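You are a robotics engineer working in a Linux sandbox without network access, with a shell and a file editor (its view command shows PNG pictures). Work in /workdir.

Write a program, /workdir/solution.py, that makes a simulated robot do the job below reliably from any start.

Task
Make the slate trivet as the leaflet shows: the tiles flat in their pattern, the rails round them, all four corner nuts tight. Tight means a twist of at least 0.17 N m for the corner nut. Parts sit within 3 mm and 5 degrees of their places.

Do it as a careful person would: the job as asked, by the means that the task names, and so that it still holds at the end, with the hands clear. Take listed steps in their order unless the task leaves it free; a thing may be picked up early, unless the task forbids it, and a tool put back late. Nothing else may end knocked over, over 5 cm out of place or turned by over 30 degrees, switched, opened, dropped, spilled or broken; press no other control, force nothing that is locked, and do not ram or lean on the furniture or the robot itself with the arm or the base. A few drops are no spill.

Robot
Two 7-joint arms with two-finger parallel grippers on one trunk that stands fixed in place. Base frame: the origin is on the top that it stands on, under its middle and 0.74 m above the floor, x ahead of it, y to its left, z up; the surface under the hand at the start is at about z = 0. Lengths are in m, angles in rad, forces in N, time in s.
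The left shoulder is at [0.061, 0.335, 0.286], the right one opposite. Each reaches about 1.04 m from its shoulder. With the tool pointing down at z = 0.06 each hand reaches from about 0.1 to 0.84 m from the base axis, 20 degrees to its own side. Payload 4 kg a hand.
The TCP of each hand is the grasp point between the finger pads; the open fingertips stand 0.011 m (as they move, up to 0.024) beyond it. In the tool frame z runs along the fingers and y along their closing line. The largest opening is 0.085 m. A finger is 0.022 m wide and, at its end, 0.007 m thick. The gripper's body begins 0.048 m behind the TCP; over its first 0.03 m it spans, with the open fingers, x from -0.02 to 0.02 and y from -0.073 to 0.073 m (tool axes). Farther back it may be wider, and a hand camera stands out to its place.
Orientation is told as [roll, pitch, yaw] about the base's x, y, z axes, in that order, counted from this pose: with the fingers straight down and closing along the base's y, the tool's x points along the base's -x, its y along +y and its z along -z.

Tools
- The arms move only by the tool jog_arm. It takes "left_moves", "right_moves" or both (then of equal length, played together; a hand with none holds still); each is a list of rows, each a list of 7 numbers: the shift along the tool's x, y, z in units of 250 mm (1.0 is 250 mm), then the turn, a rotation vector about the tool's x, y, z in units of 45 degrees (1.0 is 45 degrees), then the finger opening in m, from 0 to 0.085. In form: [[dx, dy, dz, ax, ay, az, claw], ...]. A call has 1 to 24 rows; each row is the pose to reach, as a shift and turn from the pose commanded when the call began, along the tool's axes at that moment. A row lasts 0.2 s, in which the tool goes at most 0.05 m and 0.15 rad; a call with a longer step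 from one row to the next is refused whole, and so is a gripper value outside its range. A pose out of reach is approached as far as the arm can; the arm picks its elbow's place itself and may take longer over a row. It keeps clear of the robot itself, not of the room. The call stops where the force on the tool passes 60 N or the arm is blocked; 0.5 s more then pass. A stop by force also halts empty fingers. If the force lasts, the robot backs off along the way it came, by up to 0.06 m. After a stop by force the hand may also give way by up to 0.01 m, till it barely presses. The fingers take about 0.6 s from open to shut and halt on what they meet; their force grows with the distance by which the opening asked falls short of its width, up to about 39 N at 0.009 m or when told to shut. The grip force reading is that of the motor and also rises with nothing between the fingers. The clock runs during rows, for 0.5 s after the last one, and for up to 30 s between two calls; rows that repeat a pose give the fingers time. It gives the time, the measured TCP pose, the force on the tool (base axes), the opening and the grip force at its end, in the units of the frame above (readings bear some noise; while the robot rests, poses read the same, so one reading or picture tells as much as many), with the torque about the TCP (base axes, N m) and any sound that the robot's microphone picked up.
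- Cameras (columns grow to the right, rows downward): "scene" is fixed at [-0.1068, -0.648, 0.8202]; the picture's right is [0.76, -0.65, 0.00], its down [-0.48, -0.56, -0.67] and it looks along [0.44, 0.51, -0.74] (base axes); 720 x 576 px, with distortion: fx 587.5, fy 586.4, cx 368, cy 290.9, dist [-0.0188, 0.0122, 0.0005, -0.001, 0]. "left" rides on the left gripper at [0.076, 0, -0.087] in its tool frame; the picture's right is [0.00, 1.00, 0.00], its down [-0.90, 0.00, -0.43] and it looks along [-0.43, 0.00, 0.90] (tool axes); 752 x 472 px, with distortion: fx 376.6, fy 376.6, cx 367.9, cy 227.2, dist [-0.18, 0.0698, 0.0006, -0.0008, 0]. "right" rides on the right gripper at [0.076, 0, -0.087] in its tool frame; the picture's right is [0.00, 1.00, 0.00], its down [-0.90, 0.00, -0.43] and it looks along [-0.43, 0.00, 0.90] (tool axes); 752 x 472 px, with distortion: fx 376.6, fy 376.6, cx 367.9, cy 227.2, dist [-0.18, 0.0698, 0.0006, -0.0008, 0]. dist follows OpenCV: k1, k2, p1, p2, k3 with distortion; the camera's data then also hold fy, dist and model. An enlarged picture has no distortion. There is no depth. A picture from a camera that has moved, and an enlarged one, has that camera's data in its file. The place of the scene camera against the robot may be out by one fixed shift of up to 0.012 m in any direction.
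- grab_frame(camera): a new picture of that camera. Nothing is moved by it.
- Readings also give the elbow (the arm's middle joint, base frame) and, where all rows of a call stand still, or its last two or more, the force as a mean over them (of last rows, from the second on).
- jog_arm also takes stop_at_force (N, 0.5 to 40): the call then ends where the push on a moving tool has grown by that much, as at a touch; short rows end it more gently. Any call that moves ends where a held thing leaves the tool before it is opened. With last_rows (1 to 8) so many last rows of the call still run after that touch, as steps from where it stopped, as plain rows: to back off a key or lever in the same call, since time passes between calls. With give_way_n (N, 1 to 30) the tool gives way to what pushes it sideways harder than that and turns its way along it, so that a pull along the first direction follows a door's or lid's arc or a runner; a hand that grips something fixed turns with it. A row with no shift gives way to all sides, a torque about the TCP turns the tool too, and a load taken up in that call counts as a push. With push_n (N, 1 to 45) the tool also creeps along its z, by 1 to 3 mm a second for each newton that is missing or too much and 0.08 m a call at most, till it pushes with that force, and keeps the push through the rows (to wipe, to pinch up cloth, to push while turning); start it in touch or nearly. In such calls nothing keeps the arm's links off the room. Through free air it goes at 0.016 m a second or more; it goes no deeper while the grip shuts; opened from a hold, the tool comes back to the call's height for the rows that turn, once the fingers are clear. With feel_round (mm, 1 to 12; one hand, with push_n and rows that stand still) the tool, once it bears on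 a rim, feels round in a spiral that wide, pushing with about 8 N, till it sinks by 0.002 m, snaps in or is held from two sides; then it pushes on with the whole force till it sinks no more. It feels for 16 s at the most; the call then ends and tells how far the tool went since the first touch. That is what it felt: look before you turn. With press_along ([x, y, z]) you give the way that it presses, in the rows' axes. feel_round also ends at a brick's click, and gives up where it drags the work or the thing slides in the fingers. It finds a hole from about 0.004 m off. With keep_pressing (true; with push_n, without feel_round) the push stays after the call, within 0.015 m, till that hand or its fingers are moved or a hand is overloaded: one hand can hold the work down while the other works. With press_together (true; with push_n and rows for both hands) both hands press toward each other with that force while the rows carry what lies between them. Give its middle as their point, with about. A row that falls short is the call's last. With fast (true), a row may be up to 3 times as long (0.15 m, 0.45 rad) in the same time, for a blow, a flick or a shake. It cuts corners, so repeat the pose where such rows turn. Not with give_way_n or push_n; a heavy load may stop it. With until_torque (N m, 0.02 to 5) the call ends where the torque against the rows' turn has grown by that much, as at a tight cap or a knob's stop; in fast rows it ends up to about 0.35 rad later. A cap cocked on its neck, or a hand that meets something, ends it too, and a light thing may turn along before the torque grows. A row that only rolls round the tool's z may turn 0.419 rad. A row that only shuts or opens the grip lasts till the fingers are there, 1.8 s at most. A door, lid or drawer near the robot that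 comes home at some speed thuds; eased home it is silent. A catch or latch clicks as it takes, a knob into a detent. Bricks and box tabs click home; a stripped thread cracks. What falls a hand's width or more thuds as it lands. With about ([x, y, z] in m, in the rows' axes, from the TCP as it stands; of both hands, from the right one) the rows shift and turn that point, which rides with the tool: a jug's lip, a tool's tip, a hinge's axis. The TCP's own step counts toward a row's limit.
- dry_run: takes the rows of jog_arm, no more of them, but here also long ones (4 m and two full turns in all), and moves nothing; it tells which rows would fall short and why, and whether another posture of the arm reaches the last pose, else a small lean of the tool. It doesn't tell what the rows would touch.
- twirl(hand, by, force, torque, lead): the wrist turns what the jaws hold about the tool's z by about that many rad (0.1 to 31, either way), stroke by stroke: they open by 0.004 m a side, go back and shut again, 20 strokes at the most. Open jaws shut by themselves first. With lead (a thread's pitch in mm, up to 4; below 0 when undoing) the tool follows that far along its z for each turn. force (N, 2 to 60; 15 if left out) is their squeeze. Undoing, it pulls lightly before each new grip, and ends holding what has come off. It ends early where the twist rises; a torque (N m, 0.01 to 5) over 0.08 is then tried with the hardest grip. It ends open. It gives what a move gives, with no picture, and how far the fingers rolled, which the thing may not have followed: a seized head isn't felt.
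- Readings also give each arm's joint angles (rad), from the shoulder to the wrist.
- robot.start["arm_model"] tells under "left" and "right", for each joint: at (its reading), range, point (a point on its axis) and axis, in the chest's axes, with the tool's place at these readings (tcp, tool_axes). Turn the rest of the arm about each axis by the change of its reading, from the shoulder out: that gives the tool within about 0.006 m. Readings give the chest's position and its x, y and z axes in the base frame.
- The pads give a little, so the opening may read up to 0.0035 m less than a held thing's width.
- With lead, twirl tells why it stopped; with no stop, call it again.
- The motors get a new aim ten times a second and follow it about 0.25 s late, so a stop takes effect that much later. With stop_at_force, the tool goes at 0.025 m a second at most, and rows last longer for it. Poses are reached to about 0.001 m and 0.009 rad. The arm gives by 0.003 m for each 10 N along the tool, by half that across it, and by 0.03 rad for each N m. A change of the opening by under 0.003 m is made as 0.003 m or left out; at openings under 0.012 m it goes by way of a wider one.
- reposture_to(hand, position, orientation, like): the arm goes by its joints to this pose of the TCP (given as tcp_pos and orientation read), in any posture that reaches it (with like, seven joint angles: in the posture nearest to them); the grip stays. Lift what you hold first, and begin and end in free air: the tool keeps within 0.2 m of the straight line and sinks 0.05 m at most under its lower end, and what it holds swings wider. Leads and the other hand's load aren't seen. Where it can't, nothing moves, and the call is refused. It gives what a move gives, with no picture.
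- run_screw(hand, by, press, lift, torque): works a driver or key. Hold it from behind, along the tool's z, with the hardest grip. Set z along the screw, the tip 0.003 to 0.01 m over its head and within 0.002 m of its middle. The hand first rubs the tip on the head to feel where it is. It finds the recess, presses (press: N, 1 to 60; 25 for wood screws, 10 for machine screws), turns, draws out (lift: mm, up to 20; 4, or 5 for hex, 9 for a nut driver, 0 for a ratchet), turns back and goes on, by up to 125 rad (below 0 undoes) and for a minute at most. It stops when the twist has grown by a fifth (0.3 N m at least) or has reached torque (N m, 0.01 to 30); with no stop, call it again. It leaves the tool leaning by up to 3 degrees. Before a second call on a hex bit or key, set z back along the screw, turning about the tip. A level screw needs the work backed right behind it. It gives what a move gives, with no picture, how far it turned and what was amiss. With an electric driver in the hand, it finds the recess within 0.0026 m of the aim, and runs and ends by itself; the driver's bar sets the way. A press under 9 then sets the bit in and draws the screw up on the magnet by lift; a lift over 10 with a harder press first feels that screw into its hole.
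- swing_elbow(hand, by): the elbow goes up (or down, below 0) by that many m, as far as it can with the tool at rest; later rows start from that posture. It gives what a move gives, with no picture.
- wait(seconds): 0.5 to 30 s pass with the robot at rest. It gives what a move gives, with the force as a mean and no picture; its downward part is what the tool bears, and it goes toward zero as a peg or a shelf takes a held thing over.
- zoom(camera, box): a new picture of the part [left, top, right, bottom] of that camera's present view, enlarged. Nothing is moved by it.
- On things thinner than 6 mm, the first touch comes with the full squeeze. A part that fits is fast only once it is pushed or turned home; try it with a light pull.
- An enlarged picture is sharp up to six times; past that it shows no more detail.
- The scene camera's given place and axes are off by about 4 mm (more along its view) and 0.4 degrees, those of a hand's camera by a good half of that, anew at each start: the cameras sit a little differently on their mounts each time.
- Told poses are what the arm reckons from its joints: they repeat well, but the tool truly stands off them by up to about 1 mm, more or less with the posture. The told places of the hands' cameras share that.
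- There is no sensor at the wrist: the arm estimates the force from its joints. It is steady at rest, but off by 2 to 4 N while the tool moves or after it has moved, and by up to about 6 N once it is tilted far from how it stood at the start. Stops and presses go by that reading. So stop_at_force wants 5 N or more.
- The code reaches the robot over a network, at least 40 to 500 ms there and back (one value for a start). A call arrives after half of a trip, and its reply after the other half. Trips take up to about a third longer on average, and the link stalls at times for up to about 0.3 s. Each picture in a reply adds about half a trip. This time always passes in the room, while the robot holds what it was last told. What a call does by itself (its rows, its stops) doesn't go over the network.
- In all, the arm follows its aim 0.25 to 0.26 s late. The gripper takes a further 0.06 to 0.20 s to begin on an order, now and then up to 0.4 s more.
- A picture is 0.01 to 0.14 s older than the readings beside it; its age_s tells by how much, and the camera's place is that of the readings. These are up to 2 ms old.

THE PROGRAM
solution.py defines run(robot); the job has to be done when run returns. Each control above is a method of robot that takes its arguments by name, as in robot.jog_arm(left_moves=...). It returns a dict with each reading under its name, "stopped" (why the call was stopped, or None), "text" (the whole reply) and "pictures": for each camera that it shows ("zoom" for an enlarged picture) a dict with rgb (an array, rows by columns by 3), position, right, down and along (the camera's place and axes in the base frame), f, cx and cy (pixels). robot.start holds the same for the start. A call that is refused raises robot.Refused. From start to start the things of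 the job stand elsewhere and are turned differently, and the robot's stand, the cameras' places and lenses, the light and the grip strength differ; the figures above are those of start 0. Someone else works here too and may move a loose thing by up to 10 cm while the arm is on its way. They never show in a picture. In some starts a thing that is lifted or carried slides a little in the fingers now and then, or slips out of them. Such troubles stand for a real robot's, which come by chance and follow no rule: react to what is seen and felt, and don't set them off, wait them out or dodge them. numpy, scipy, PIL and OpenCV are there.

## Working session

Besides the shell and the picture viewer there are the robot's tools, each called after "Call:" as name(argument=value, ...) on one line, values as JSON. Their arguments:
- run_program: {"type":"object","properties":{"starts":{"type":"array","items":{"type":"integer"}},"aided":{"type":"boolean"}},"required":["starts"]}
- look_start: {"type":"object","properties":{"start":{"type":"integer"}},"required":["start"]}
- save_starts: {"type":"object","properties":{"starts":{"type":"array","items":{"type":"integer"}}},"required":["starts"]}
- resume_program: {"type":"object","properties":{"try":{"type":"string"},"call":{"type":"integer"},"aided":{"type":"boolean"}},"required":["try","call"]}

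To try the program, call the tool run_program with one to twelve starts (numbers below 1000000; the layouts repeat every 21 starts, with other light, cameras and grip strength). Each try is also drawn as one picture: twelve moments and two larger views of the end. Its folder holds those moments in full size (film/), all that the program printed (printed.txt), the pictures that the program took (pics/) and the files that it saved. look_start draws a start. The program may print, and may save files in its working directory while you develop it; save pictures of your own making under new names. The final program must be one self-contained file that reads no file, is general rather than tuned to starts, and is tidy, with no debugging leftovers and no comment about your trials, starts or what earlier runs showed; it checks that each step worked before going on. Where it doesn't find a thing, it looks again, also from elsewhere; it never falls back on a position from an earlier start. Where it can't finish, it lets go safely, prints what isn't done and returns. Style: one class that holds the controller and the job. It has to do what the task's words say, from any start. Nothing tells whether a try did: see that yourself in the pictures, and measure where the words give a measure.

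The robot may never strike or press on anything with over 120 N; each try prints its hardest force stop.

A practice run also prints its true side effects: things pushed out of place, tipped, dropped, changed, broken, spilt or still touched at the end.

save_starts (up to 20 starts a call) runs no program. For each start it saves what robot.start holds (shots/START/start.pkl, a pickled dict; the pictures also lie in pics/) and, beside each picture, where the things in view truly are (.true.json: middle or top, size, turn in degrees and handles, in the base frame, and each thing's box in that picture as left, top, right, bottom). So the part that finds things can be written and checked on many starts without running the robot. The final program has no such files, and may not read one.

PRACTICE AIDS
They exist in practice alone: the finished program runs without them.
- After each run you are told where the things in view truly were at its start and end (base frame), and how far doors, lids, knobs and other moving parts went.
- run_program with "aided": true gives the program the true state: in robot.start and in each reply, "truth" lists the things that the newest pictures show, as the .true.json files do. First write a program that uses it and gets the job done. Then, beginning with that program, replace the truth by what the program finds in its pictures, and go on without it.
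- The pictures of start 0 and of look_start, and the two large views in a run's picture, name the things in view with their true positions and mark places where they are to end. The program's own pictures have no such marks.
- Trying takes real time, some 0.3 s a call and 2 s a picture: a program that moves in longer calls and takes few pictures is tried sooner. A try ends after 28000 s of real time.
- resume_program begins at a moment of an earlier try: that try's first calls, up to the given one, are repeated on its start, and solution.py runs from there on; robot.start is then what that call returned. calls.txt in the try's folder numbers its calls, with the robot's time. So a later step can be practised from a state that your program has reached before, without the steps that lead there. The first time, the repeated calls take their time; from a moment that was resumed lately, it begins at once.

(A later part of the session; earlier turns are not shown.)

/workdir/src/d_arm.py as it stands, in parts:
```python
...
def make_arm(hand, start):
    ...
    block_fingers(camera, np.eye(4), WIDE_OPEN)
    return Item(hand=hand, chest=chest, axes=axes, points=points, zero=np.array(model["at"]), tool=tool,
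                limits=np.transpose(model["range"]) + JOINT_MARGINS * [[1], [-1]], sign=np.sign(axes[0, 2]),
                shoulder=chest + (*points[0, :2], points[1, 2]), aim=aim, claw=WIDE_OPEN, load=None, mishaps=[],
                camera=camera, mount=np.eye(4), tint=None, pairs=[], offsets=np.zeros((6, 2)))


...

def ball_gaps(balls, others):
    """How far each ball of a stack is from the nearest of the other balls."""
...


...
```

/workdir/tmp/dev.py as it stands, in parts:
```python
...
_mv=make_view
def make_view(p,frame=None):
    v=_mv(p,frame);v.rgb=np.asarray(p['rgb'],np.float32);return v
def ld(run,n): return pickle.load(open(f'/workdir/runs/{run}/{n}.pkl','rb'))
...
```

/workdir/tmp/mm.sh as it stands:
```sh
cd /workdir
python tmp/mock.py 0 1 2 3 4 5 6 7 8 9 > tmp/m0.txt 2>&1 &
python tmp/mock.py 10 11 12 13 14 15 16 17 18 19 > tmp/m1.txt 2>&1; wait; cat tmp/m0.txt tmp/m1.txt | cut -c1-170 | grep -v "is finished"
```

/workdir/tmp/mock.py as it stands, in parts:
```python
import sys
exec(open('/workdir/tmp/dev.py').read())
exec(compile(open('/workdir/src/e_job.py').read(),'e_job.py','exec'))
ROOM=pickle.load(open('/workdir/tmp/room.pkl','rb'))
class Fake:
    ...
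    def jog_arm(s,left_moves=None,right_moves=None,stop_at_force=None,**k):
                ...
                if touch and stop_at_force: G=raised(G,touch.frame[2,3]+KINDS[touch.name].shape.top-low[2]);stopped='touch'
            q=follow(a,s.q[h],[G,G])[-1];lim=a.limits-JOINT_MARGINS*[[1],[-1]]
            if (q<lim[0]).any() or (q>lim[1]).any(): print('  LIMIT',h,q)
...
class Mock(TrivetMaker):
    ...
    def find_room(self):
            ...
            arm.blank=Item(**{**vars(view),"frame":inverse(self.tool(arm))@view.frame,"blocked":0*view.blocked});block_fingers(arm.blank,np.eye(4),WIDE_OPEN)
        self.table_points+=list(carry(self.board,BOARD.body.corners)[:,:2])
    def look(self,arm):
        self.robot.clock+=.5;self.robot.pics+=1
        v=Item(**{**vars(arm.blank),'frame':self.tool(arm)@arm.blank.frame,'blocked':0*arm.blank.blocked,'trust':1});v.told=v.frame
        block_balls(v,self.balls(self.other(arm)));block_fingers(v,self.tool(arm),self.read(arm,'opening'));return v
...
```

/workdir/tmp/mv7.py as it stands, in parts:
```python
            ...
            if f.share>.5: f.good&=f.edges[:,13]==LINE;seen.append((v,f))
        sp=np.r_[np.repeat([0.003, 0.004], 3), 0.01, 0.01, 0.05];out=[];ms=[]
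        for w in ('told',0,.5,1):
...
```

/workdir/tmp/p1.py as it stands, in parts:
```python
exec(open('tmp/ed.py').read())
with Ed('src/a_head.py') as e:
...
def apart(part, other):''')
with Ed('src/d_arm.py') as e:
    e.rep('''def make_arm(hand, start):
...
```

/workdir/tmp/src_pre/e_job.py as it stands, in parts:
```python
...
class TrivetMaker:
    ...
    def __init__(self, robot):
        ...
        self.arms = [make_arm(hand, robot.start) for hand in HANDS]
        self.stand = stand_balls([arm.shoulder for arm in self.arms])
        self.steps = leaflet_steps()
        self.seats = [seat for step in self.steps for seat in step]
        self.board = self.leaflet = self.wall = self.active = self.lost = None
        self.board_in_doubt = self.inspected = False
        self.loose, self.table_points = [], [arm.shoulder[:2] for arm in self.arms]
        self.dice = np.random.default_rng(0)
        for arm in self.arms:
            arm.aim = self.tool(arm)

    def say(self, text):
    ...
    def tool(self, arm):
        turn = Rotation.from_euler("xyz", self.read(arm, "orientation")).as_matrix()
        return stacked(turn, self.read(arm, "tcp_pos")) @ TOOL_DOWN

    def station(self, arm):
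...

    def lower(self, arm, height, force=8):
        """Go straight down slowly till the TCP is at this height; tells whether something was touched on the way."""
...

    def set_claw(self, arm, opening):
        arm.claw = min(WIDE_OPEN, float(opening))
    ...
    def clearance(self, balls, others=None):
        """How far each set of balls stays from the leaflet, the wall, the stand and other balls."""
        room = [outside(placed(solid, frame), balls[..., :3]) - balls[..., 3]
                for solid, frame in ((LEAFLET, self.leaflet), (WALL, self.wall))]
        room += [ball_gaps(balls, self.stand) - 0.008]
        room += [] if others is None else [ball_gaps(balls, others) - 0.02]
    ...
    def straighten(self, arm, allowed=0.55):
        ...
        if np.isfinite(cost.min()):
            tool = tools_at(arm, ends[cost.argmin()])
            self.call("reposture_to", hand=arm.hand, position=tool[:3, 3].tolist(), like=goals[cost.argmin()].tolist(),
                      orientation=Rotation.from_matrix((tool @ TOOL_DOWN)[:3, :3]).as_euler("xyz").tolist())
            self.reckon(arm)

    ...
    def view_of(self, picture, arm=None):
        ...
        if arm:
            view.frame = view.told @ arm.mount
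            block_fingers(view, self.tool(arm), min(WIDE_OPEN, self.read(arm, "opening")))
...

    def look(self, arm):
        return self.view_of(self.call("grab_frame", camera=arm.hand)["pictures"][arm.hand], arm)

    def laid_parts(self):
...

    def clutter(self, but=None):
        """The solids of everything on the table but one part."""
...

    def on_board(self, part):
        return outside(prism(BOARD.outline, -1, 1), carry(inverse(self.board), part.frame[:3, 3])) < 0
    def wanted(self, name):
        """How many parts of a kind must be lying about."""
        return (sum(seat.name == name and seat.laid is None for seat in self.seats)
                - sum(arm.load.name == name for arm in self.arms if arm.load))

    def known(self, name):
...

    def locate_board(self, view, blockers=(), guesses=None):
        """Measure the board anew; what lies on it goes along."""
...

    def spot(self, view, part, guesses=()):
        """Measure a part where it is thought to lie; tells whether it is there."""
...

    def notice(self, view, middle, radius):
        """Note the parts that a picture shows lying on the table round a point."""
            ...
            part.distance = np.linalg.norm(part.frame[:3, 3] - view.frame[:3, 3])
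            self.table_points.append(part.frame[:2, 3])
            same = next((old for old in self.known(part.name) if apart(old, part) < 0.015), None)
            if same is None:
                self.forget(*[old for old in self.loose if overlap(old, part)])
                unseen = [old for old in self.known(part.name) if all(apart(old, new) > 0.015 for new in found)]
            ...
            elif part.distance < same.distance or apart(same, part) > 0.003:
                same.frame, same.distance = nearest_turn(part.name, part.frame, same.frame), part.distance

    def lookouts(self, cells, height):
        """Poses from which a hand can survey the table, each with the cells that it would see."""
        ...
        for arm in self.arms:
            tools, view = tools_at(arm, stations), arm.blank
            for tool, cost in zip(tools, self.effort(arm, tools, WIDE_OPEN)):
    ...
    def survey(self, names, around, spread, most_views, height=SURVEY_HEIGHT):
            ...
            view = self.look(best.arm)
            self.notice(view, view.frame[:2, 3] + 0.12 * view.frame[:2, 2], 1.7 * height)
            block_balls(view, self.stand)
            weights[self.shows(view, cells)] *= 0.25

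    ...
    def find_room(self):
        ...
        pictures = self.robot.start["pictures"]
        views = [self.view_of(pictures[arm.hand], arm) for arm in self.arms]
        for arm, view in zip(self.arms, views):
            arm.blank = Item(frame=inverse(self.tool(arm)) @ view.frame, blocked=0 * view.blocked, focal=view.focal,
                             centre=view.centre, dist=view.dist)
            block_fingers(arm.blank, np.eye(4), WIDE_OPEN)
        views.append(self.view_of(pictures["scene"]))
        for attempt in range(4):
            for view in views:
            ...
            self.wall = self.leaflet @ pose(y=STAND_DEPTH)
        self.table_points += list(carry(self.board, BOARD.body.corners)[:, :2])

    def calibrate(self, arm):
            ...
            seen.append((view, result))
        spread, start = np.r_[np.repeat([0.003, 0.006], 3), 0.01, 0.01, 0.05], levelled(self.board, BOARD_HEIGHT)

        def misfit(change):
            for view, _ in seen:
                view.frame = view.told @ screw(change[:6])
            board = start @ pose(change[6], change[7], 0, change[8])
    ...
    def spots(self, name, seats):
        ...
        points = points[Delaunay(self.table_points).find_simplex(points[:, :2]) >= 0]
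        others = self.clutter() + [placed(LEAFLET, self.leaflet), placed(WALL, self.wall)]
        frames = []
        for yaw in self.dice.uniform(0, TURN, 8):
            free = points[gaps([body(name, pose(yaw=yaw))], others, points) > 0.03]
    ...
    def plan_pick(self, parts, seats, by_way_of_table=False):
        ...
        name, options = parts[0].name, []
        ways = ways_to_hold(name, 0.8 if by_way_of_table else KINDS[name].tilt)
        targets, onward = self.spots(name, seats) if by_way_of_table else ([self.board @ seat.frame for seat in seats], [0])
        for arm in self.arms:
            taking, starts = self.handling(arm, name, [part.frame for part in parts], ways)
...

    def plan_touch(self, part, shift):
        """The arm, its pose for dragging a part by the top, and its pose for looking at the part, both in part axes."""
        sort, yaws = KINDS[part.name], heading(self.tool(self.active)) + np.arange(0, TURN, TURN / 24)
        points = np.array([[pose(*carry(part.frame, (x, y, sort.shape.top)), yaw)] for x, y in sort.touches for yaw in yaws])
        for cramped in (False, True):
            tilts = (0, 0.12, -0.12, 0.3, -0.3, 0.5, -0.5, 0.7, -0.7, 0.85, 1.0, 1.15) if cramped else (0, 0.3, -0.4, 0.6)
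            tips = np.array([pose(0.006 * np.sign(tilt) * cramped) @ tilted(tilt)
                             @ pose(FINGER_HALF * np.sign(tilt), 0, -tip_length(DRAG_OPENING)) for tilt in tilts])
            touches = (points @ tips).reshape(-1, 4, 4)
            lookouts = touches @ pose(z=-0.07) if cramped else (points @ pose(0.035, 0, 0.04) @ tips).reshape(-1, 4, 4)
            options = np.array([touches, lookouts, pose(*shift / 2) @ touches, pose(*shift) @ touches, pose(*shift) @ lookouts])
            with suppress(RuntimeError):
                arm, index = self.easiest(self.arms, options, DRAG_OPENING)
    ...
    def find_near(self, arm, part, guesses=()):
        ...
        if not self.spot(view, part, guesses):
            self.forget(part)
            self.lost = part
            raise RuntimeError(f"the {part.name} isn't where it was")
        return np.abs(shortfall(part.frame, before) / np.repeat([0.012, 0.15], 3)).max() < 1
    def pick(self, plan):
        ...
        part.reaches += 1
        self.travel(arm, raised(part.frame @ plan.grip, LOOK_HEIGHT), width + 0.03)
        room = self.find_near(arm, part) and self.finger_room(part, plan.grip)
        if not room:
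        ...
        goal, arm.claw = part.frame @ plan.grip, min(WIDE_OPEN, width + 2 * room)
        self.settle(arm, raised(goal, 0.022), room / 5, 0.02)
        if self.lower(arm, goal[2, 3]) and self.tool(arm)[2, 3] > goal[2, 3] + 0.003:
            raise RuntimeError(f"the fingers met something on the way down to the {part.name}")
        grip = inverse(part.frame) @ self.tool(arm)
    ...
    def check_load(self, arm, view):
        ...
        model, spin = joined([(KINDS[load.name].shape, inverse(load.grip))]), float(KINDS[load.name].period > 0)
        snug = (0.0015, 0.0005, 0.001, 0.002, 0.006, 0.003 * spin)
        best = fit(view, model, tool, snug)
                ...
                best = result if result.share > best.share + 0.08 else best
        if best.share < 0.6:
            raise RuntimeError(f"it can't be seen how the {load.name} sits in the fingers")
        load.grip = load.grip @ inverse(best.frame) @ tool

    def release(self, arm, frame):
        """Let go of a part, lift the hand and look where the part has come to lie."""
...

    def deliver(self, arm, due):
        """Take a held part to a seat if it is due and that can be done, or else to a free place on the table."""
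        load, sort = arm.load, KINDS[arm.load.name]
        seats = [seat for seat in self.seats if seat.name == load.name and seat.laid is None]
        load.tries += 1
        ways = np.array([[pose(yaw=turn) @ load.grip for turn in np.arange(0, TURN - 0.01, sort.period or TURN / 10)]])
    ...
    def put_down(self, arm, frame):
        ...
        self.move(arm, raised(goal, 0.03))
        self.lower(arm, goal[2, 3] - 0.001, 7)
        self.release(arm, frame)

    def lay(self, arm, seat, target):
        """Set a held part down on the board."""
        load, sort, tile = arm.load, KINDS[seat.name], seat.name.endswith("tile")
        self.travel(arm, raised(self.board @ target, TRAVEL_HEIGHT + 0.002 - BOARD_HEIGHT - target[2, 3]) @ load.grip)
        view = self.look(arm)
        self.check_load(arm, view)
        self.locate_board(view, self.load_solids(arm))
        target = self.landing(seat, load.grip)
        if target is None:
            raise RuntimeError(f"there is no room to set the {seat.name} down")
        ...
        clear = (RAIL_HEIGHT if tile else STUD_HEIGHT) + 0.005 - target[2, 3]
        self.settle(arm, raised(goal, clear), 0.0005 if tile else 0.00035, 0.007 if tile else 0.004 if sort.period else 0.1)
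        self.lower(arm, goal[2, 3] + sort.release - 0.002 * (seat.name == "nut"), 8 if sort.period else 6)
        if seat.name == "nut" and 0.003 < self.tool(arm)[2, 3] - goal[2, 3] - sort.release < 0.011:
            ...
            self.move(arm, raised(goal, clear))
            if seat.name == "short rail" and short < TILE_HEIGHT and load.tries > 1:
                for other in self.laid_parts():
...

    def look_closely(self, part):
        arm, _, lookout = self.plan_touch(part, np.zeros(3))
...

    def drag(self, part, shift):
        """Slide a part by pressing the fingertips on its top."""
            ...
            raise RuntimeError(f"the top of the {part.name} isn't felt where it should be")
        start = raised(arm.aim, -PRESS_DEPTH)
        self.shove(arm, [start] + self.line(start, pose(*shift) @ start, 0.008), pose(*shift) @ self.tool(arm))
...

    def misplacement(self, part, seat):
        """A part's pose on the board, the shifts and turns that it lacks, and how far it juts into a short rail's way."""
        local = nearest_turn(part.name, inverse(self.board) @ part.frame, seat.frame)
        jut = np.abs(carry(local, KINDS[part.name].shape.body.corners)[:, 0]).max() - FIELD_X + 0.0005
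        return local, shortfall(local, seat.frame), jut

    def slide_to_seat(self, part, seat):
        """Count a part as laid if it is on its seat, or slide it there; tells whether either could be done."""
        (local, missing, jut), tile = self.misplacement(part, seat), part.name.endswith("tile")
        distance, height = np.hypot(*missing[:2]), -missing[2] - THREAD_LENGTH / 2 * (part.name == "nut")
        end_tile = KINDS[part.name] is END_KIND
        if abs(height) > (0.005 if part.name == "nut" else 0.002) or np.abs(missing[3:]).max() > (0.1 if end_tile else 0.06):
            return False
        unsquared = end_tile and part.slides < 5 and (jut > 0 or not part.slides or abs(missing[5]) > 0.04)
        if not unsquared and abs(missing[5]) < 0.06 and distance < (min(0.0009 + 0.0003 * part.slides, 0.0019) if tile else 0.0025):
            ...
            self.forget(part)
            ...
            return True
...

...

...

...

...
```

```bash
cd /workdir && cat > tmp/p2.py <<'E'
exec(open('tmp/ed.py').read())
with Ed('src/d_arm.py') as e:
    e.rep('''    return Item(hand=hand, chest=chest, axes=axes, points=points, zero=np.array(model["at"]), tool=tool,
                limits=np.transpose(model["range"]) + JOINT_MARGINS * [[1], [-1]], sign=np.sign(axes[0, 2]),
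                shoulder=chest + (*points[0, :2], points[1, 2]), aim=aim, claw=WIDE_OPEN, load=None, mishaps=[],
                camera=camera, mount=np.eye(4), tint=None, pairs=[], offsets=np.zeros((6, 2)))
''','''    arm = Item(hand=hand, chest=chest, axes=axes, points=points, zero=np.array(model["at"]), tool=tool,
               limits=np.transpose(model["range"]) + JOINT_MARGINS * [[1], [-1]], sign=np.sign(axes[0, 2]),
               shoulder=chest + (*points[0, :2], points[1, 2]), aim=aim, claw=WIDE_OPEN, load=None, mishaps=[],
               camera=camera, mount=np.eye(4), tint=None, pairs=[], offsets=None)
    compare_camera(arm, aim, aim @ camera.frame)
    return arm
''')
    e.rep('''def ball_gaps(''','''def furniture(leaflet, wall, shoulders):
    """The leaflet, the wall, and the room for a shelf along the wall wherever no arm stands close to it."""
    close = [x for x, y, _ in carry(inverse(wall), shoulders) if y > -0.25]
    spans = [(-3, min(close) - 0.55), (max(close) + 0.55, 3)] if close else [(-3, 3)]
    shelves = [prism(rectangle(*span, -SHELF_DEPTH, 0), SHELF_HEIGHT, 3) for span in spans]
    return [placed(LEAFLET, leaflet)] + [placed(solid, wall) for solid in [WALL, *shelves]]


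def ball_gaps(''')
with Ed('src/e_job.py') as e:
    e.rep('''        self.stand = stand_balls([arm.shoulder for arm in self.arms])
''','''        self.shoulders = np.array([arm.shoulder for arm in self.arms])
        self.stand = stand_balls(self.shoulders)
''')
    e.rep("self.board = self.leaflet = self.wall = self.active = self.lost = None","self.board = self.leaflet = self.wall = self.active = self.lost = None")
    e.rep('''        self.loose, self.table_points = [], [arm.shoulder[:2] for arm in self.arms]
        self.dice = np.random.default_rng(0)
        for arm in self.arms:
            arm.aim = self.tool(arm)
''','''        self.furniture, self.loose, self.table_points = [], [], list(self.shoulders[:, :2])
        self.dice = np.random.default_rng(0)
''')
    e.rep('''        turn = Rotation.from_euler("xyz", self.read(arm, "orientation")).as_matrix()
        return stacked(turn, self.read(arm, "tcp_pos")) @ TOOL_DOWN
''','''        return tool_pose(self.readings, arm.hand)
''')
    e.between("    def lower(self","    def set_claw",'''    def lower(self, arm, height, force=8, line=UP):
        """Go down a line slowly till the TCP is at this height; tells whether something was touched on the way."""
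        goal = pose(*line * (height - arm.aim[2, 3]) / line[2]) @ arm.aim
        return self.play(arm, self.line(arm.aim, goal, 0.005), stop_at_force=force)

    def settle(self, arm, goal, within, points):
        """Go to a pose near by, so exactly that these points in tool axes are over their places.

        The arm moves in small steps, so it comes at the pose anew till that is so.
        """
        def miss():
            return np.hypot(*(carry(self.tool(arm), points) - carry(goal, points))[:, :2].T).max()

        self.move(arm, goal)
        for allowed in within + np.linspace(0, 0.0003, 7):
            if allowed - 0.0007 < miss() < allowed + 0.0005:
                self.snap(arm)
            if miss() < allowed:
                break
            side = self.dice.uniform(0, TURN)
            self.play(arm, [pose(0.003 * np.cos(side), 0.003 * np.sin(side), 0.002) @ goal @ pose(yaw=0.03), goal])

''')
    e.rep('''        """How far each set of balls stays from the leaflet, the wall, the stand and other balls."""
        room = [outside(placed(solid, frame), balls[..., :3]) - balls[..., 3]
                for solid, frame in ((LEAFLET, self.leaflet), (WALL, self.wall))]
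''','''        """How far each set of balls stays from the furniture, the stand and other balls."""
        room = [outside(solid, balls[..., :3]) - balls[..., 3] for solid in self.furniture]
''')
    e.rep('''            tool = tools_at(arm, ends[cost.argmin()])
            self.call("reposture_to", hand=arm.hand, position=tool[:3, 3].tolist(), like=goals[cost.argmin()].tolist(),
                      orientation=Rotation.from_matrix((tool @ TOOL_DOWN)[:3, :3]).as_euler("xyz").tolist())
''','''            position, orientation = told_pose(tools_at(arm, ends[cost.argmin()]))
            self.call("reposture_to", hand=arm.hand, position=position, orientation=orientation,
                      like=goals[cost.argmin()].tolist())
''')
    e.rep("view.frame = view.told @ arm.mount","view.frame = camera_and_tool(arm, view.told)[0]")
    e.rep('''    def look(self, arm):
        return self.view_of(self.call("grab_frame", camera=arm.hand)["pictures"][arm.hand], arm)
''','''    def snap(self, arm):
        """Take a picture with a hand's camera, and sharpen the readings of that hand's pose by the camera's."""
        picture = self.call("grab_frame", camera=arm.hand)["pictures"][arm.hand]
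        told = make_camera(picture).frame
        compare_camera(arm, self.tool(arm), told)
        self.readings.update(zip((f"{arm.hand}_tcp_pos", f"{arm.hand}_orientation"), told_pose(camera_and_tool(arm, told)[1])))
        return picture

    def look(self, arm):
        return self.view_of(self.snap(arm), arm)
''')
    e.between("    def clutter(self","    def on_board",'''    def things(self, but=None):
        """The name and solid of everything on the table but one loose part."""
        return ([("board", placed(BOARD.body, self.board))]
                + [(seat.name, body(seat.name, self.board @ seat.laid)) for seat in self.laid_parts()]
                + [(part.name, body(part.name, part.frame)) for part in self.loose if part is not but])

    def clutter(self, but=None):
        return [solid for _, solid in self.things(but)] + [placed(stud, self.board) for stud in STUDS]

    def free_seats(self, name):
        return [seat for seat in self.seats if seat.name == name and seat.laid is None]

''')
    e.rep('''        return (sum(seat.name == name and seat.laid is None for seat in self.seats)
                - sum(arm.load.name == name for arm in self.arms if arm.load))
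''','''        return len(self.free_seats(name)) - sum(arm.load.name == name for arm in self.arms if arm.load)
''')
    e.between("    def spot(self","    def notice(",'''    def match(self, view, part, guess, reach):
        """Fit a part near a guess; the merit is 0 if it isn't there."""
        sort, loose = KINDS[part.name], float(askew(guess))
        lever = np.abs(sort.shape.outline).max() if sort.period else np.inf
        slack = (reach * (2 if part.name.endswith("rail") else 1), reach, 0.0015 * loose, 0.05 * loose,
                 0.002 / lever * loose, 0.6 * reach / lever)
        result = fit(view, sort.shape, guess, slack, self.clutter(part))
        hue = hue_fit(view, part.name, result.frame)
        least = 0.93 if hue < 0.4 else 0.5 if sort.shape.plain and hue > 0.8 else 0.65
        result.merit = result.support * (0.4 + 0.6 * hue) * (1 - 15 * reach) * (result.whole > 0.3 and result.share > least)
        return result

    def rests(self, part, frame):
        """The ways in which a part may have come to rest at about this place."""
        solids = [solid for _, solid in self.things(part)]
        narrow, wide = (resting(part.name, frame, solids, margin) for margin in (-0.003, 0.002))
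        return [narrow] if np.allclose(narrow, wide, atol=0.002) else [narrow, wide]

    def spot(self, view, part, guesses=()):
        """Measure a part where it is thought to lie; tells whether it is there."""
        guesses = [rest for guess in (part.frame, *guesses) for rest in [guess] + (self.rests(part, guess) if askew(guess) else [])]
        best = max((self.match(view, part, guess, reach) for guess in guesses for reach in (0.0015, 0.005)),
                   key=lambda result: result.merit)
        if best.merit:
            part.frame, part.distance = best.frame, np.linalg.norm(best.frame[:3, 3] - view.frame[:3, 3])
        return best.merit > 0

    def find_stray(self, view, name, middle, radius):
        """Look for a part that has come to lie on the board or on other parts, flat or askew."""
        part, things = loose_part(name, None), self.things()
        guesses = [self.board @ raised(seat.frame, rise) for seat in self.free_seats(name) for rise in (0, KINDS[name].release)]
        for level in (0.004, BOARD_HEIGHT + 0.002, BOARD_HEIGHT + 0.014):
            for place in stray_places(view, name, level, middle, radius, things):
                for rest in self.rests(part, place):
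                    if abs(rest[2, 3] - level) < 0.012:
                        rough = self.match(view, part, rest, 0.006).frame
                        guesses += self.rests(part, rough)
        results = [self.match(view, part, guess, 0.002) for guess in guesses]
        for result in sorted(results, key=lambda result: -result.merit * result.whole):
            part.frame = result.frame
            if result.merit * result.whole > 0.3 and not any(apart(part, other) < 0.015 for other in self.known(name)):
                return self.loose.append(part)
        return None

''')
    e.rep('''            self.table_points.append(part.frame[:2, 3])
''','')
    e.rep('''                same.frame, same.distance = nearest_turn(part.name, part.frame, same.frame), part.distance
''','''                same.frame, same.distance = nearest_turn(part.name, part.frame, same.frame), part.distance
                self.table_points.append(part.frame[:2, 3])
''')
    e.rep("tools, view = tools_at(arm, stations), arm.blank","tools, view = tools_at(arm, stations), arm.camera")
    e.rep('''            self.notice(view, view.frame[:2, 3] + 0.12 * view.frame[:2, 2], 1.7 * height)
            block_balls(view, self.stand)
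''','''            middle = view.frame[:2, 3] + 0.12 * view.frame[:2, 2]
            self.notice(view, middle, 1.7 * height)
            block_balls(view, self.stand)
            if len(names) == 1 and len(self.known(names[0])) < self.wanted(names[0]):
                self.find_stray(view, names[0], middle, height)
''')
    e.rep('''        views = [self.view_of(pictures[arm.hand], arm) for arm in self.arms]
        for arm, view in zip(self.arms, views):
            arm.blank = Item(frame=inverse(self.tool(arm)) @ view.frame, blocked=0 * view.blocked, focal=view.focal,
                             centre=view.centre, dist=view.dist)
            block_fingers(arm.blank, np.eye(4), WIDE_OPEN)
        views.append(self.view_of(pictures["scene"]))
''','''        views = [self.view_of(pictures[arm.hand], arm) for arm in self.arms] + [self.view_of(pictures["scene"])]
''')
    e.rep('''        self.table_points += list(carry(self.board''','''        self.furniture = furniture(self.leaflet, self.wall, self.shoulders)
        self.table_points += list(carry(self.board''')
    e.rep("view.frame = view.told @ screw(change[:6])","view.frame = camera_and_tool(arm, view.told)[0] @ screw(change[:6])")
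    e.rep("np.repeat([0.003, 0.006], 3), 0.01","np.repeat([0.003, 0.004], 3), 0.01")
    e.rep('''        others = self.clutter() + [placed(LEAFLET, self.leaflet), placed(WALL, self.wall)]
        frames = []
''','''        others, frames = self.clutter() + self.furniture[:2], []
''')
    e.rep('''        ways = ways_to_hold(name, 0.8 if by_way_of_table else KINDS[name].tilt)
''','''        ways = ways_to_hold(name, 0.8 if by_way_of_table else KINDS[name].tilt)
        ways = raised(ways, 0.003 * any(askew(part.frame) for part in parts))
''')
    e.rep('''    def plan_touch(self, part, shift):
        """The arm, its pose for dragging a part by the top, and its pose for looking at the part, both in part axes."""
''','''    def plan_touch(self, part, shift, touches=None):
        """The arm, its pose for dragging a part by the top, and its pose for looking at the part, both in part axes."""
''')
    e.rep('''        points = np.array([[pose(*carry(part.frame, (x, y, sort.shape.top)), yaw)] for x, y in sort.touches for yaw in yaws])
''','''        points = np.array([[pose(*carry(part.frame, (x, y, sort.shape.top)), yaw)]
                           for x, y in touches or sort.touches for yaw in yaws])
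''')
    e.rep('''            touches = (points @ tips).reshape(-1, 4, 4)
            lookouts = touches @ pose(z=-0.07) if cramped else (points @ pose(0.035, 0, 0.04) @ tips).reshape(-1, 4, 4)
            options = np.array([touches, lookouts, pose(*shift / 2) @ touches, pose(*shift) @ touches, pose(*shift) @ lookouts])
''','''            tools = (points @ tips).reshape(-1, 4, 4)
            lookouts = tools @ pose(z=-0.07) if cramped else (points @ pose(0.035, 0, 0.04) @ tips).reshape(-1, 4, 4)
            options = np.array([tools, lookouts, pose(*shift / 2) @ tools, pose(*shift) @ tools, pose(*shift) @ lookouts])
''')
    e.rep('''        self.travel(arm, raised(part.frame @ plan.grip, LOOK_HEIGHT), width + 0.03)
''','''        self.travel(arm, part.frame @ raised(plan.grip, LOOK_HEIGHT), width + 0.03)
''')
    e.rep('''        self.settle(arm, raised(goal, 0.022), room / 5, 0.02)
        if self.lower(arm, goal[2, 3]) and self.tool(arm)[2, 3] > goal[2, 3] + 0.003:
''','''        self.settle(arm, part.frame @ raised(plan.grip, 0.022), room / 4, [(0, width / 2, 0), (0, -width / 2, 0)])
        if self.lower(arm, goal[2, 3], line=part.frame[:3, 2]) and self.tool(arm)[2, 3] > goal[2, 3] + 0.003:
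''')
    e.rep('''        self.forget(part)

    def load_solids''','''        self.table_points.append(part.frame[:2, 3])
        self.forget(part)

    def load_solids''')
    e.between("        snug = (0.0015, 0.0005, 0.001","        if best.share < 0.6:\n            raise RuntimeError(f\"it can't be seen",'''        snug = (0.0015, 0.0006, 0.001, 0.002, 0.006, 0.005 * spin)
        best = fit(view, model, tool, snug)
        for reach, slid in [(0.006, 0), (0.012, 0)] + [(0.003, 0.006 * k) for k in range(-4, 5)]:
            # A rail matches along its sides wherever it has slid to.
            if best.share < 0.88 or load.name.endswith("rail"):
                rough = fit(view, model, tool @ pose(x=slid), (reach, 0.0007, 0.7 * reach, 0.004, 15 * reach, 0.01 * spin))
                result = fit(view, model, rough.frame, snug)
                best = result if result.support > 1.02 * best.support and result.whole > 0.5 * best.whole else best
''')
    e.between("    def release(self","    def deliver(",'''    def release(self, arm, frame, guesses=()):
        """Let go of a part, lift the hand and look where the part has come to lie."""
        part = loose_part(arm.load.name, frame)
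        arm.load, self.inspected = None, False
        self.loose.append(part)
        self.set_claw(arm, self.read(arm, "opening") + 0.007)
        self.lift(arm, LOOK_HEIGHT)
        self.find_near(arm, part, guesses)

''')
    e.rep('''        load, sort = arm.load, KINDS[arm.load.name]
        seats = [seat for seat in self.seats if seat.name == load.name and seat.laid is None]
''','''        load, sort, seats = arm.load, KINDS[arm.load.name], self.free_seats(arm.load.name)
''')
    e.rep('''        self.lower(arm, goal[2, 3] - 0.001, 7)
''','''        if not self.lower(arm, goal[2, 3] - 0.009, 7):
            raise RuntimeError("the table isn't felt where it should be")
''')
    e.rep('''        load, sort, tile = arm.load, KINDS[seat.name], seat.name.endswith("tile")
        self.travel(''','''        load, sort, tile = arm.load, KINDS[seat.name], seat.name.endswith("tile")
        if seat.name == "short rail" and seat.failures > 1:
            seat.failures = 0
            for other in self.laid_at_end(seat, "black tile", "grey tile"):
                self.reopen(other)
            raise RuntimeError("the end tiles may be in the short rail's way")
        self.travel(''')
    e.rep('''0.0005 if tile else 0.00035, 0.007 if tile else 0.004 if sort.period else 0.1)
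''','''0.0005 if sort.period else 0.00035, points if sort.period else [points.mean(0)])
''')
    e.rep('''        self.settle(arm, raised(goal, clear)''','''        points = load_balls(seat.name, load.grip)[:, :3]
        self.settle(arm, raised(goal, clear)''')
    e.between('''            if seat.name == "short rail" and short < TILE_HEIGHT''',"    def look_closely",'''            seat.failures, self.inspected = seat.failures + 1, False
            raise RuntimeError(f"the {seat.name} stopped {1000 * short:.0f} mm above its place")
        self.release(arm, self.board @ target, [] if tile else [raised(self.board @ target, sort.release)])

    def laid_at_end(self, seat, *names):
        """The laid parts of these kinds at the same end of the board as a seat."""
        return [other for other in self.laid_parts() if other.name in names and other.frame[0, 3] * seat.frame[0, 3] > 0]

    def reopen(self, seat):
        """Count a laid part as loose again."""
        self.loose.append(loose_part(seat.name, self.board @ seat.laid))
        seat.laid, seat.done = None, False
        return self.loose[-1]

''')
    e.between("    def drag(self","        start = raised(arm.aim, -PRESS_DEPTH)",'''    def feel_top(self, arm, touch, force):
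        """Come down on a part with the fingertips: how much higher its top is than that pose expects."""
        self.travel(arm, raised(touch, 0.01), DRAG_OPENING)
        return self.tool(arm)[2, 3] - touch[2, 3] if self.lower(arm, touch[2, 3] - 0.008 - force / 3000, force) else -np.inf

    def press_home(self, part, seat):
        """Press on the middle of a rail, and feel whether it has gone all the way down its studs."""
        home = self.board @ levelled(inverse(self.board) @ part.frame, seat.frame[2, 3])
        arm, touch, lookout = self.plan_touch(loose_part(part.name, home), np.zeros(3), [(0, 0)])
        height = self.feel_top(arm, home @ touch, 12)
        if height > 0.001:
            height = self.feel_top(arm, home @ touch, 28)
        part.frame, part.pressed = raised(home, height if height > 0.0015 else 0), True
        seat.failures += height > 0.0015
        self.play(arm, [raised(arm.aim, 0.02)] + self.line(raised(arm.aim, 0.02), part.frame @ lookout))
        self.find_near(arm, part)

    def drag(self, part, shift):
        """Slide a part by pressing the fingertips on its top."""
        arm, touch, lookout = self.plan_touch(part, shift)
        part.slides += 1
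        if abs(self.feel_top(arm, part.frame @ touch, 6)) > 0.004:
            self.lift(arm, 0.04)
            self.find_near(arm, part)
            raise RuntimeError(f"the top of the {part.name} isn't felt where it should be")
''')
    e.between("    def misplacement(self","    def stroke_range",'''    def misplacement(self, part, seat):
        """The shifts and turns, in board axes, that a part lacks to its seat."""
        return shortfall(nearest_turn(part.name, inverse(self.board) @ part.frame, seat.frame), seat.frame)

    def needs_squaring(self, part, seat):
        """Whether an end tile has to be pushed home, which can be done till the short rail is laid."""
        if KINDS[part.name] is not END_KIND or self.laid_at_end(seat, "short rail") or part.slides > 4:
            return False
        jut = np.abs(carry(inverse(self.board) @ part.frame, END.body.corners)[:, 0]).max() - FIELD_X
        return not part.slides or jut > 0.00015 * part.slides - 0.0006 or abs(self.misplacement(part, seat)[5]) > 0.04

    def accept(self, part, seat, within):
        """Count a part as laid if it is this near to its seat; tells whether it is."""
        missing, local = self.misplacement(part, seat), nearest_turn(part.name, inverse(self.board) @ part.frame, seat.frame)
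        if np.hypot(*missing[:2]) > within or abs(missing[5]) > 0.06 or self.needs_squaring(part, seat):
            return False
        seat.laid, seat.done = levelled(local, seat.frame[2, 3]), part.name != "nut"
        self.forget(part)
        return True

    def bring_to_seat(self, part, seat):
        """Count a part as laid, or slide or press it toward its seat; tells whether any of that could be done."""
        missing, tile = self.misplacement(part, seat), part.name.endswith("tile")
        distance, height = np.hypot(*missing[:2]), -missing[2]
        if part.name.endswith("rail") and not part.pressed and distance < 0.004 and height < 0.01:
            self.press_home(part, seat)
            return True
        if (not -0.0015 < height < 0.0015 + THREAD_LENGTH * (part.name == "nut") or askew(part.frame)
                or abs(missing[5]) > (0.1 if KINDS[part.name] is END_KIND else 0.06)):
            return False
        if self.accept(part, seat, min(0.0009 + 0.0003 * part.slides, 0.0019) if tile else 0.0025):
            self.say(f"{part.name} laid, {1000 * distance:.1f} mm and {np.degrees(abs(missing[5])):.1f} degrees off")
            return True
        shift = (self.board[:3, :3] @ missing[:3]) * (1, 1, 0)
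        course = body(part.name, raised(self.board @ seat.frame, 0.002))
        if not tile or part.slides > 7 or distance > 0.07:
            return False
        if distance > 0.004 and not free_ways(course, self.clutter(part), -0.85 * shift[None])[0]:
            return False
        if self.needs_squaring(part, seat) and abs(missing[1]) < 0.002 + 0.3 * abs(missing[0]):
            self.push_home(part, seat)
        else:
            self.drag(part, shift)
        return True

    def inspect(self):
        """Look at the whole assembly from above; tiles that don't seem to be on their seats have to be seen to again."""
        view = self.look(self.overlook(0.14))
        self.locate_board(view)
        for seat in self.laid_parts():
            if seat.name.endswith("tile") and seat.rounds < 3:
                part = self.reopen(seat)
                part.slides = 3
                if not (self.spot(view, part) and self.accept(part, seat, 0.0022)):
                    self.say(f"the {seat.name} needs a closer look")
                    seat.rounds, part.distance = seat.rounds + 1, np.inf
        self.inspected = True

''')
    e.rep('''        shift, back = (inverse(arm.aim) @ tools_at(arm, start))[:3, 3], self.station(arm)[ROLL] - start[ROLL]
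        self.jog(arm, [[*shift, 0, 0, roll, arm.claw] for roll in np.linspace(0, back, 1 + int(np.ceil(abs(back) / ROW_ROLL)))])
''','''        self.play(arm, tools_at(arm, np.vstack([leg(arm, self.station(arm), start), start])))
''')
    e.rep("self.settle(arm, raised(tool, 0.02), 0.0005, 0.1)","self.settle(arm, raised(tool, 0.02), 0.0005, [(0, 0, 0.02)])")
    e.rep('''        if name in ("short rail", None) and not parts and not self.inspected:
''','''        if (name in ("short rail", None) or any(seat.failures > 1 for seat in seats)) and not parts and not self.inspected:
''')
    e.rep('''np.hypot(*self.misplacement(*pair)[1][:2])):
            if self.slide_to_seat(part, seat):''','''np.hypot(*self.misplacement(*pair)[:2])):
            if self.bring_to_seat(part, seat):''')
    e.rep('''    def persist(self, action, finished, most_mishaps=12):
        """Repeat an action till it has got somewhere, taking stock after each mishap."""
        mishaps, shaken = 0, False
        for _ in range(60):
            if finished():
                return
            try:
                if shaken:
                    shaken = False
                    self.take_stock()
                action()
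''','''    def persist(self, action, finished=lambda: True, most_mishaps=12):
        """Repeat an action till it has got somewhere, taking stock after each mishap."""
        mishaps, shaken = 0, False
        for _ in range(60):
            try:
                if shaken:
                    shaken = False
                    self.take_stock()
                action()
                if finished():
                    return
''')
    e.rep('''        surveys = []
        self.persist(lambda: surveys.append(self.survey(KINDS, self.board[:2, 3], 0.55, 8)), lambda: surveys)
''','''        self.furniture = furniture(self.leaflet, self.wall, self.shoulders)
        self.persist(lambda: self.survey(list(KINDS), self.board[:2, 3], 0.55, 8))
''')
    e.rep('''            for count in range(len(self.seats) + 1):
                self.persist(self.advance, lambda: self.progress() > count)
''','''            while (reached := self.progress()) <= len(self.seats):
                self.persist(self.advance, lambda: self.progress() > reached)
''')
E
python tmp/p2.py && python - <<'E'
exec(open('/workdir/tmp/ed.py').read())
with Ed('tmp/dev.py') as e:
    e.rep("def make_view(p,frame=None):\n    v=_mv(p,frame);","def make_view(p):\n    v=_mv(p);")
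with Ed('tmp/mock.py') as e:
    e.between("        for arm in self.arms:\n            view=self.view_of","        self.table_points+=","        self.furniture=furniture(self.leaflet,self.wall,self.shoulders)\n")
    e.rep("vars(arm.blank),'frame':self.tool(arm)@arm.blank.frame,'blocked':0*arm.blank.blocked","vars(arm.camera),'frame':self.tool(arm)@arm.camera.frame,'blocked':0*arm.camera.blocked")
    e.rep("    def locate_board(","    def snap(self,arm): pass\n    def find_stray(self,*a): pass\n    def locate_board(")
    e.rep("            q=follow(a,s.q[h],[G,G])","            if s.held[h] and stop_at_force and (G@s.held[h][1])[2,3]<0: G=raised(G,-(G@s.held[h][1])[2,3]);stopped='touch'\n            q=follow(a,s.q[h],[G,G])")
E
cat tmp/mm.sh; python --version; bash tmp/mm.sh
```

```text
cd /workdir
python tmp/mock.py 0 1 2 3 4 5 6 7 8 9 > tmp/m0.txt 2>&1 &
python tmp/mock.py 10 11 12 13 14 15 16 17 18 19 > tmp/m1.txt 2>&1; wait; cat tmp/m0.txt tmp/m1.txt | cut -c1-170 | grep -v "is finished"
Python 3.13.15
 1211.8 s  relay nut
== start 0: clock 1447 cpu 14 calls 433 pics 96 repost 8 drags 13 minroom (0.007, 325, 0.007)
  362.9 s  relay black tile
== start 1: clock 1407 cpu 12 calls 429 pics 96 repost 6 drags 13 minroom (0.005, 359, 0.005)
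 1160.8 s  the other arm is in the way of turning the nut
 1166.2 s  the other arm is in the way of turning the nut
== start 2: clock 1374 cpu 28 calls 417 pics 91 repost 7 drags 12 minroom (-0.001, 86, -0.001)
  499.4 s  no short rail can be found
  545.6 s  no short rail can be found
  590.8 s  no short rail can be found
== start 3: clock 1543 cpu 14 calls 467 pics 127 repost 15 drags 12 minroom (0.005, 149, 0.005)
  380.7 s  relay black tile
 1200.3 s  relay nut
== start 4: clock 1430 cpu 15 calls 437 pics 100 repost 8 drags 14 minroom (-0.006, 207, -0.006)
  163.5 s  relay orange tile
  360.1 s  pre-drag beige tile [0.0373 0.0949] by [0.056 0.072 0.   ]
  586.6 s  no short rail can be found
  630.1 s  no short rail can be found
  678.9 s  no short rail can be found
  726.0 s  no short rail can be found
  772.4 s  no short rail can be found
  821.1 s  no short rail can be found
  869.8 s  no short rail can be found
  917.1 s  no short rail can be found
  961.1 s  no short rail can be found
 1010.4 s  no short rail can be found
 1054.7 s  no short rail can be found
 1070.4 s  pre-drag short rail [ 0.999 -0.02 ] by [-0.12  0.    0.  ]
 1087.2 s  pre-drag short rail [ 0.999 -0.02 ] by [-0.08   0.056  0.   ]
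 1103.6 s  pre-drag short rail [0.919 0.036] by [0.008 0.024 0.   ]
 1117.6 s  pre-drag short rail [0.927 0.06 ] by [0.008 0.032 0.   ]
 1132.0 s  pre-drag short rail [0.935 0.092] by [-0.024  0.056  0.   ]
 1147.2 s  pre-drag short rail [0.911 0.148] by [-0.008  0.024  0.   ]
 1161.4 s  pre-drag short rail [0.903 0.172] by [-0.008  0.032  0.   ]
 1176.8 s  pre-drag short rail [0.895 0.204] by [-0.12   0.072  0.   ]
 1681.3 s  relay nut
 1917.4 s  relay nut
== start 5: clock 2156 cpu 40 calls 674 pics 243 repost 24 drags 24 minroom (0.012, 941, 0.012)
== start 6: clock 1352 cpu 10 calls 409 pics 91 repost 3 drags 12 minroom (0.006, 390, 0.06)
  164.9 s  the left hand has no clear way
  165.9 s  the left hand has no clear way
  181.1 s  pre-drag orange tile [-0.023 -0.105] by [ 0.024 -0.064  0.   ]
  472.4 s  pre-drag grey tile [0.099 0.03 ] by [ 0.072 -0.048  0.   ]
  559.2 s  pre-drag short rail [ 0.56 -0.24] by [0.016 0.    0.   ]
 1054.9 s  relay nut
 1292.2 s  relay nut
== start 7: clock 1517 cpu 35 calls 470 pics 107 repost 7 drags 17 minroom (0.003, 247, 0.012)
== start 8: clock 1350 cpu 12 calls 411 pics 92 repost 5 drags 12 minroom (0.017, 363, 0.06)
== start 9: clock 1389 cpu 12 calls 416 pics 95 repost 4 drags 12 minroom (0.022, 1369, 0.022)
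== start 10: clock 1359 cpu 10 calls 410 pics 92 repost 5 drags 12 minroom (0.007, 283, 0.007)
  281.5 s  the right hand has no clear way
  308.8 s  the right hand has no clear way
  309.8 s  the right hand has no clear way
  404.6 s  no black tile can be found
  447.2 s  pre-drag black tile [ 0.929 -0.26 ] by [-0.12  -0.024  0.   ]
 1271.6 s  relay nut
== start 11: clock 1498 cpu 18 calls 462 pics 118 repost 10 drags 14 minroom (-0.008, 6, -0.008)
 1182.8 s  relay nut
== start 12: clock 1427 cpu 14 calls 432 pics 97 repost 9 drags 13 minroom (0.013, 113, 0.013)
  324.7 s  the right hand has no clear way
  327.9 s  the right hand has no clear way
  328.4 s  the right hand has no clear way
  342.8 s  the right hand has no clear way
  344.5 s  the right hand has no clear way
  468.8 s  pre-drag grey tile [0.065 0.228] by [ 0.056 -0.064  0.   ]
== start 13: clock 1437 cpu 18 calls 441 pics 97 repost 12 drags 13 minroom (0.004, 171, 0.004)
== start 14: clock 1338 cpu 9 calls 409 pics 91 repost 4 drags 12 minroom (0.002, 81, 0.002)
  214.1 s  pre-drag green tile [ 0.147 -0.324] by [0.   0.12 0.  ]
  280.1 s  the right hand has no clear way
  321.0 s  relay beige tile
  360.9 s  pre-drag beige tile [0.0918 0.0152] by [0.08  0.016 0.   ]
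  486.1 s  pre-drag grey tile [ 0.85  -0.106] by [-0.12  -0.016  0.   ]
 1240.8 s  relay nut
== start 15: clock 1483 cpu 30 calls 461 pics 105 repost 5 drags 17 minroom (0.001, 362, 0.001)
== start 16: clock 1385 cpu 11 calls 415 pics 94 repost 7 drags 12 minroom (0.013, 0, 0.013)
  285.4 s  costly pick beige tile [0.4768 0.3847] 30 left [ 0.09  0.27  0.03 -2.99  0.49  0.08] relay False
== start 17: clock 1377 cpu 11 calls 414 pics 91 repost 6 drags 12 minroom (0.022, 384, 0.022)
  393.8 s  relay grey tile
  479.2 s  relay short rail
== start 18: clock 1392 cpu 12 calls 426 pics 98 repost 3 drags 14 minroom (-0.012, 0, -0.012)
== start 19: clock 1360 cpu 11 calls 412 pics 94 repost 5 drags 12 minroom (-0.0, 407, -0.0)
```

```bash
cd /workdir && python - <<'E'
exec(open('/workdir/tmp/dev.py').read())
for s in list(range(20))+[21,22,26,28,36,39]:
    T=truth(s);b=[t for t in T if 'board' in t['name']][0]['centre']
    far=[(t['name'],np.round(t['centre'][:2],2).tolist(),round(float(np.hypot(*(np.array(t['centre'][:2])-b[:2]))),2)) for t in T if np.hypot(*(np.array(t['centre'][:2])-b[:2]))>.45 or t['centre'][0]>.8]
    print(s,len(T),np.round(b[:2],2),far)
E
grep -n "" runs/021_start5/printed.txt | cut -c1-120 | head -40
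```

```text
0 16 [ 0.46 -0.12] [('orange square tile', [0.15, 0.23], 0.47), ('black end tile', [0.36, -0.57], 0.46), ('grey end tile', [0.32, 0.38], 0.51)]
1 16 [ 0.44 -0.  ] [('green square tile', [0.21, -0.47], 0.52), ('green square tile', [0.68, 0.4], 0.46), ('grey end tile', [0.46, 0.51], 0.51)]
2 16 [0.4  0.01] []
3 16 [0.44 0.02] [('short rail', [0.64, -0.38], 0.45), ('orange square tile', [0.37, -0.48], 0.51), ('beige corner tile', [0.41, 0.5], 0.48)]
4 16 [ 0.42 -0.2 ] [('orange square tile', [0.36, -0.66], 0.47), ('beige corner tile', [0.6, 0.28], 0.51), ('beige corner tile', [0.25, -0.63], 0.47), ('beige corner tile', [0.4, 0.31], 0.51)]
5 16 [ 0.49 -0.05] [('short rail', [1.0, -0.02], 0.51), ('orange square tile', [0.93, -0.17], 0.46), ('beige corner tile', [0.04, 0.11], 0.48), ('beige corner tile', [0.77, 0.31], 0.45), ('grey end tile', [0.84, -0.06], 0.35)]
6 16 [0.45 0.02] [('beige corner tile', [0.33, 0.5], 0.49)]
7 16 [ 0.45 -0.12] [('orange square tile', [-0.02, -0.1], 0.47), ('beige corner tile', [0.66, -0.56], 0.49), ('black end tile', [0.78, -0.49], 0.5), ('grey end tile', [0.02, 0.17], 0.51)]
8 16 [0.44 0.1 ] [('green square tile', [0.31, 0.61], 0.53), ('beige corner tile', [0.59, 0.55], 0.48)]
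9 16 [0.46 0.01] [('green square tile', [0.27, 0.5], 0.52), ('beige corner tile', [0.18, -0.42], 0.5), ('black end tile', [0.4, -0.47], 0.48)]
10 16 [0.41 0.01] [('orange square tile', [0.25, 0.49], 0.5)]
11 16 [ 0.44 -0.13] [('beige corner tile', [0.66, -0.57], 0.49), ('beige corner tile', [0.3, 0.32], 0.47), ('black end tile', [0.93, -0.26], 0.51)]
12 16 [ 0.4  -0.14] [('orange square tile', [0.15, -0.58], 0.51), ('green square tile', [0.22, 0.33], 0.5)]
13 16 [ 0.45 -0.13] [('beige corner tile', [0.69, -0.54], 0.48), ('beige corner tile', [0.21, 0.28], 0.47), ('grey end tile', [0.06, 0.23], 0.53)]
14 16 [0.43 0.01] [('orange square tile', [0.34, -0.47], 0.49), ('beige corner tile', [0.33, 0.51], 0.51)]
15 16 [ 0.44 -0.09] [('beige corner tile', [0.94, 0.0], 0.51), ('grey end tile', [0.85, -0.11], 0.41)]
16 16 [ 0.39 -0.14] [('short rail', [0.62, -0.57], 0.49), ('orange square tile', [0.52, 0.33], 0.49), ('beige corner tile', [0.26, -0.62], 0.49), ('beige corner tile', [0.36, 0.37], 0.51)]
17 16 [0.43 0.01] [('beige corner tile', [0.62, 0.46], 0.5), ('beige corner tile', [0.28, -0.44], 0.47)]
18 16 [ 0.5  -0.14] [('short rail', [0.83, -0.18], 0.34), ('green square tile', [0.82, -0.47], 0.47), ('beige corner tile', [0.13, 0.15], 0.47)]
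19 16 [0.42 0.1 ] [('short rail', [0.52, -0.39], 0.51), ('beige corner tile', [0.48, 0.57], 0.47)]
21 16 [ 0.46 -0.12] [('orange square tile', [0.15, 0.23], 0.47), ('black end tile', [0.36, -0.57], 0.46), ('grey end tile', [0.32, 0.38], 0.51)]
22 16 [ 0.44 -0.  ] [('green square tile', [0.21, -0.47], 0.52), ('green square tile', [0.68, 0.4], 0.46), ('grey end tile', [0.46, 0.51], 0.51)]
26 16 [ 0.49 -0.05] [('short rail', [1.0, -0.02], 0.51), ('orange square tile', [0.93, -0.17], 0.46), ('beige corner tile', [0.04, 0.11], 0.48), ('beige corner tile', [0.77, 0.31], 0.45), ('grey end tile', [0.84, -0.06], 0.35)]
28 16 [ 0.45 -0.12] [('orange square tile', [-0.02, -0.1], 0.47), ('beige corner tile', [0.66, -0.56], 0.49), ('black end tile', [0.78, -0.49], 0.5), ('grey end tile', [0.02, 0.17], 0.51)]
36 16 [ 0.44 -0.09] [('beige corner tile', [0.94, 0.0], 0.51), ('grey end tile', [0.85, -0.11], 0.41)]
39 16 [ 0.5  -0.14] [('short rail', [0.83, -0.18], 0.34), ('green square tile', [0.82, -0.47], 0.47), ('beige corner tile', [0.13, 0.15], 0.47)]
1:  110.8 s  [51] long rail laid, 1.1 mm and 0.0 degrees off
2:  130.5 s  [68] long rail laid, 1.2 mm and 0.0 degrees off
3:  161.6 s  [96] orange tile laid, 0.7 mm and 0.3 degrees off
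4:  210.8 s  [128] orange tile laid, 1.0 mm and 0.0 degrees off
5:  230.2 s  [146] green tile laid, 1.1 mm and 0.2 degrees off
6:  256.6 s  [167] green tile laid, 0.4 mm and 0.1 degrees off
7:  286.8 s  [193] beige tile laid, 1.2 mm and 0.0 degrees off
8:  317.6 s  [218] beige tile laid, 1.4 mm and 0.1 degrees off
9:  341.5 s  [237] beige tile laid, 0.4 mm and 0.1 degrees off
10:  396.5 s  [271] beige tile laid, 0.2 mm and 0.5 degrees off
11:  432.2 s  [303] black tile laid, 1.2 mm and 0.2 degrees off
12:  474.7 s  [331] black tile laid, 1.1 mm and 0.1 degrees off
13:  503.7 s  [354] grey tile laid, 0.3 mm and 0.4 degrees off
14:  526.7 s  [371] the grey tile stopped 15 mm above its place
15:  542.8 s  [386] grey tile laid, 0.5 mm and 0.2 degrees off
16:  545.5 s  [388] the beige tile needs a closer look
17:  557.8 s  [402] beige tile laid, 0.5 mm and 0.2 degrees off
18:  573.1 s  [417] short rail laid, 1.2 mm and 0.1 degrees off
19:  594.3 s  [428] the short rail isn't where it was
20:  682.7 s  [465] no short rail can be found
21:  742.9 s  [492] no short rail can be found
22:  797.5 s  [518] no short rail can be found
23:  836.6 s  [542] the top of the short rail isn't felt where it should be
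24:  889.4 s  [584] short rail laid, 0.3 mm and 0.1 degrees off
25:  906.7 s  [600] nut laid, 0.6 mm and 0.0 degrees off
26: 1077.0 s  [629] nut tight
27: 1101.9 s  [644] nut laid, 0.3 mm and 0.0 degrees off
28: 1271.7 s  [674] nut tight
29: 1273.0 s  [675] the right hand was stopped: stopped in row 1 (right hand): the arm was blocked (upper arm on somethi
30: 1304.2 s  [695] nut laid, 1.2 mm and 0.0 degrees off
31: 1325.2 s  [703] the right hand was stopped: stopped in row 10 (right hand): the arm was blocked; the commanded pose 
32: 1364.3 s  [717] the right hand was stopped: stopped in row 11 (right hand): the arm was blocked; the commanded pose 
33: 1470.2 s  [741] the right hand was stopped: stopped in row 10 (right hand): the arm was blocked (upper arm on someth
34: 1516.3 s  [756] nut tight
35: 1563.7 s  [787] nut laid, 1.4 mm and 0.0 degrees off
36: 1736.1 s  [818] nut tight
37: 1742.6 s  [823] the green tile needs a closer look
38: 1742.6 s  [823] the beige tile needs a closer look
39: 1742.6 s  [823] the black tile needs a closer look
40: 1742.6 s  [823] the grey tile needs a closer look
```

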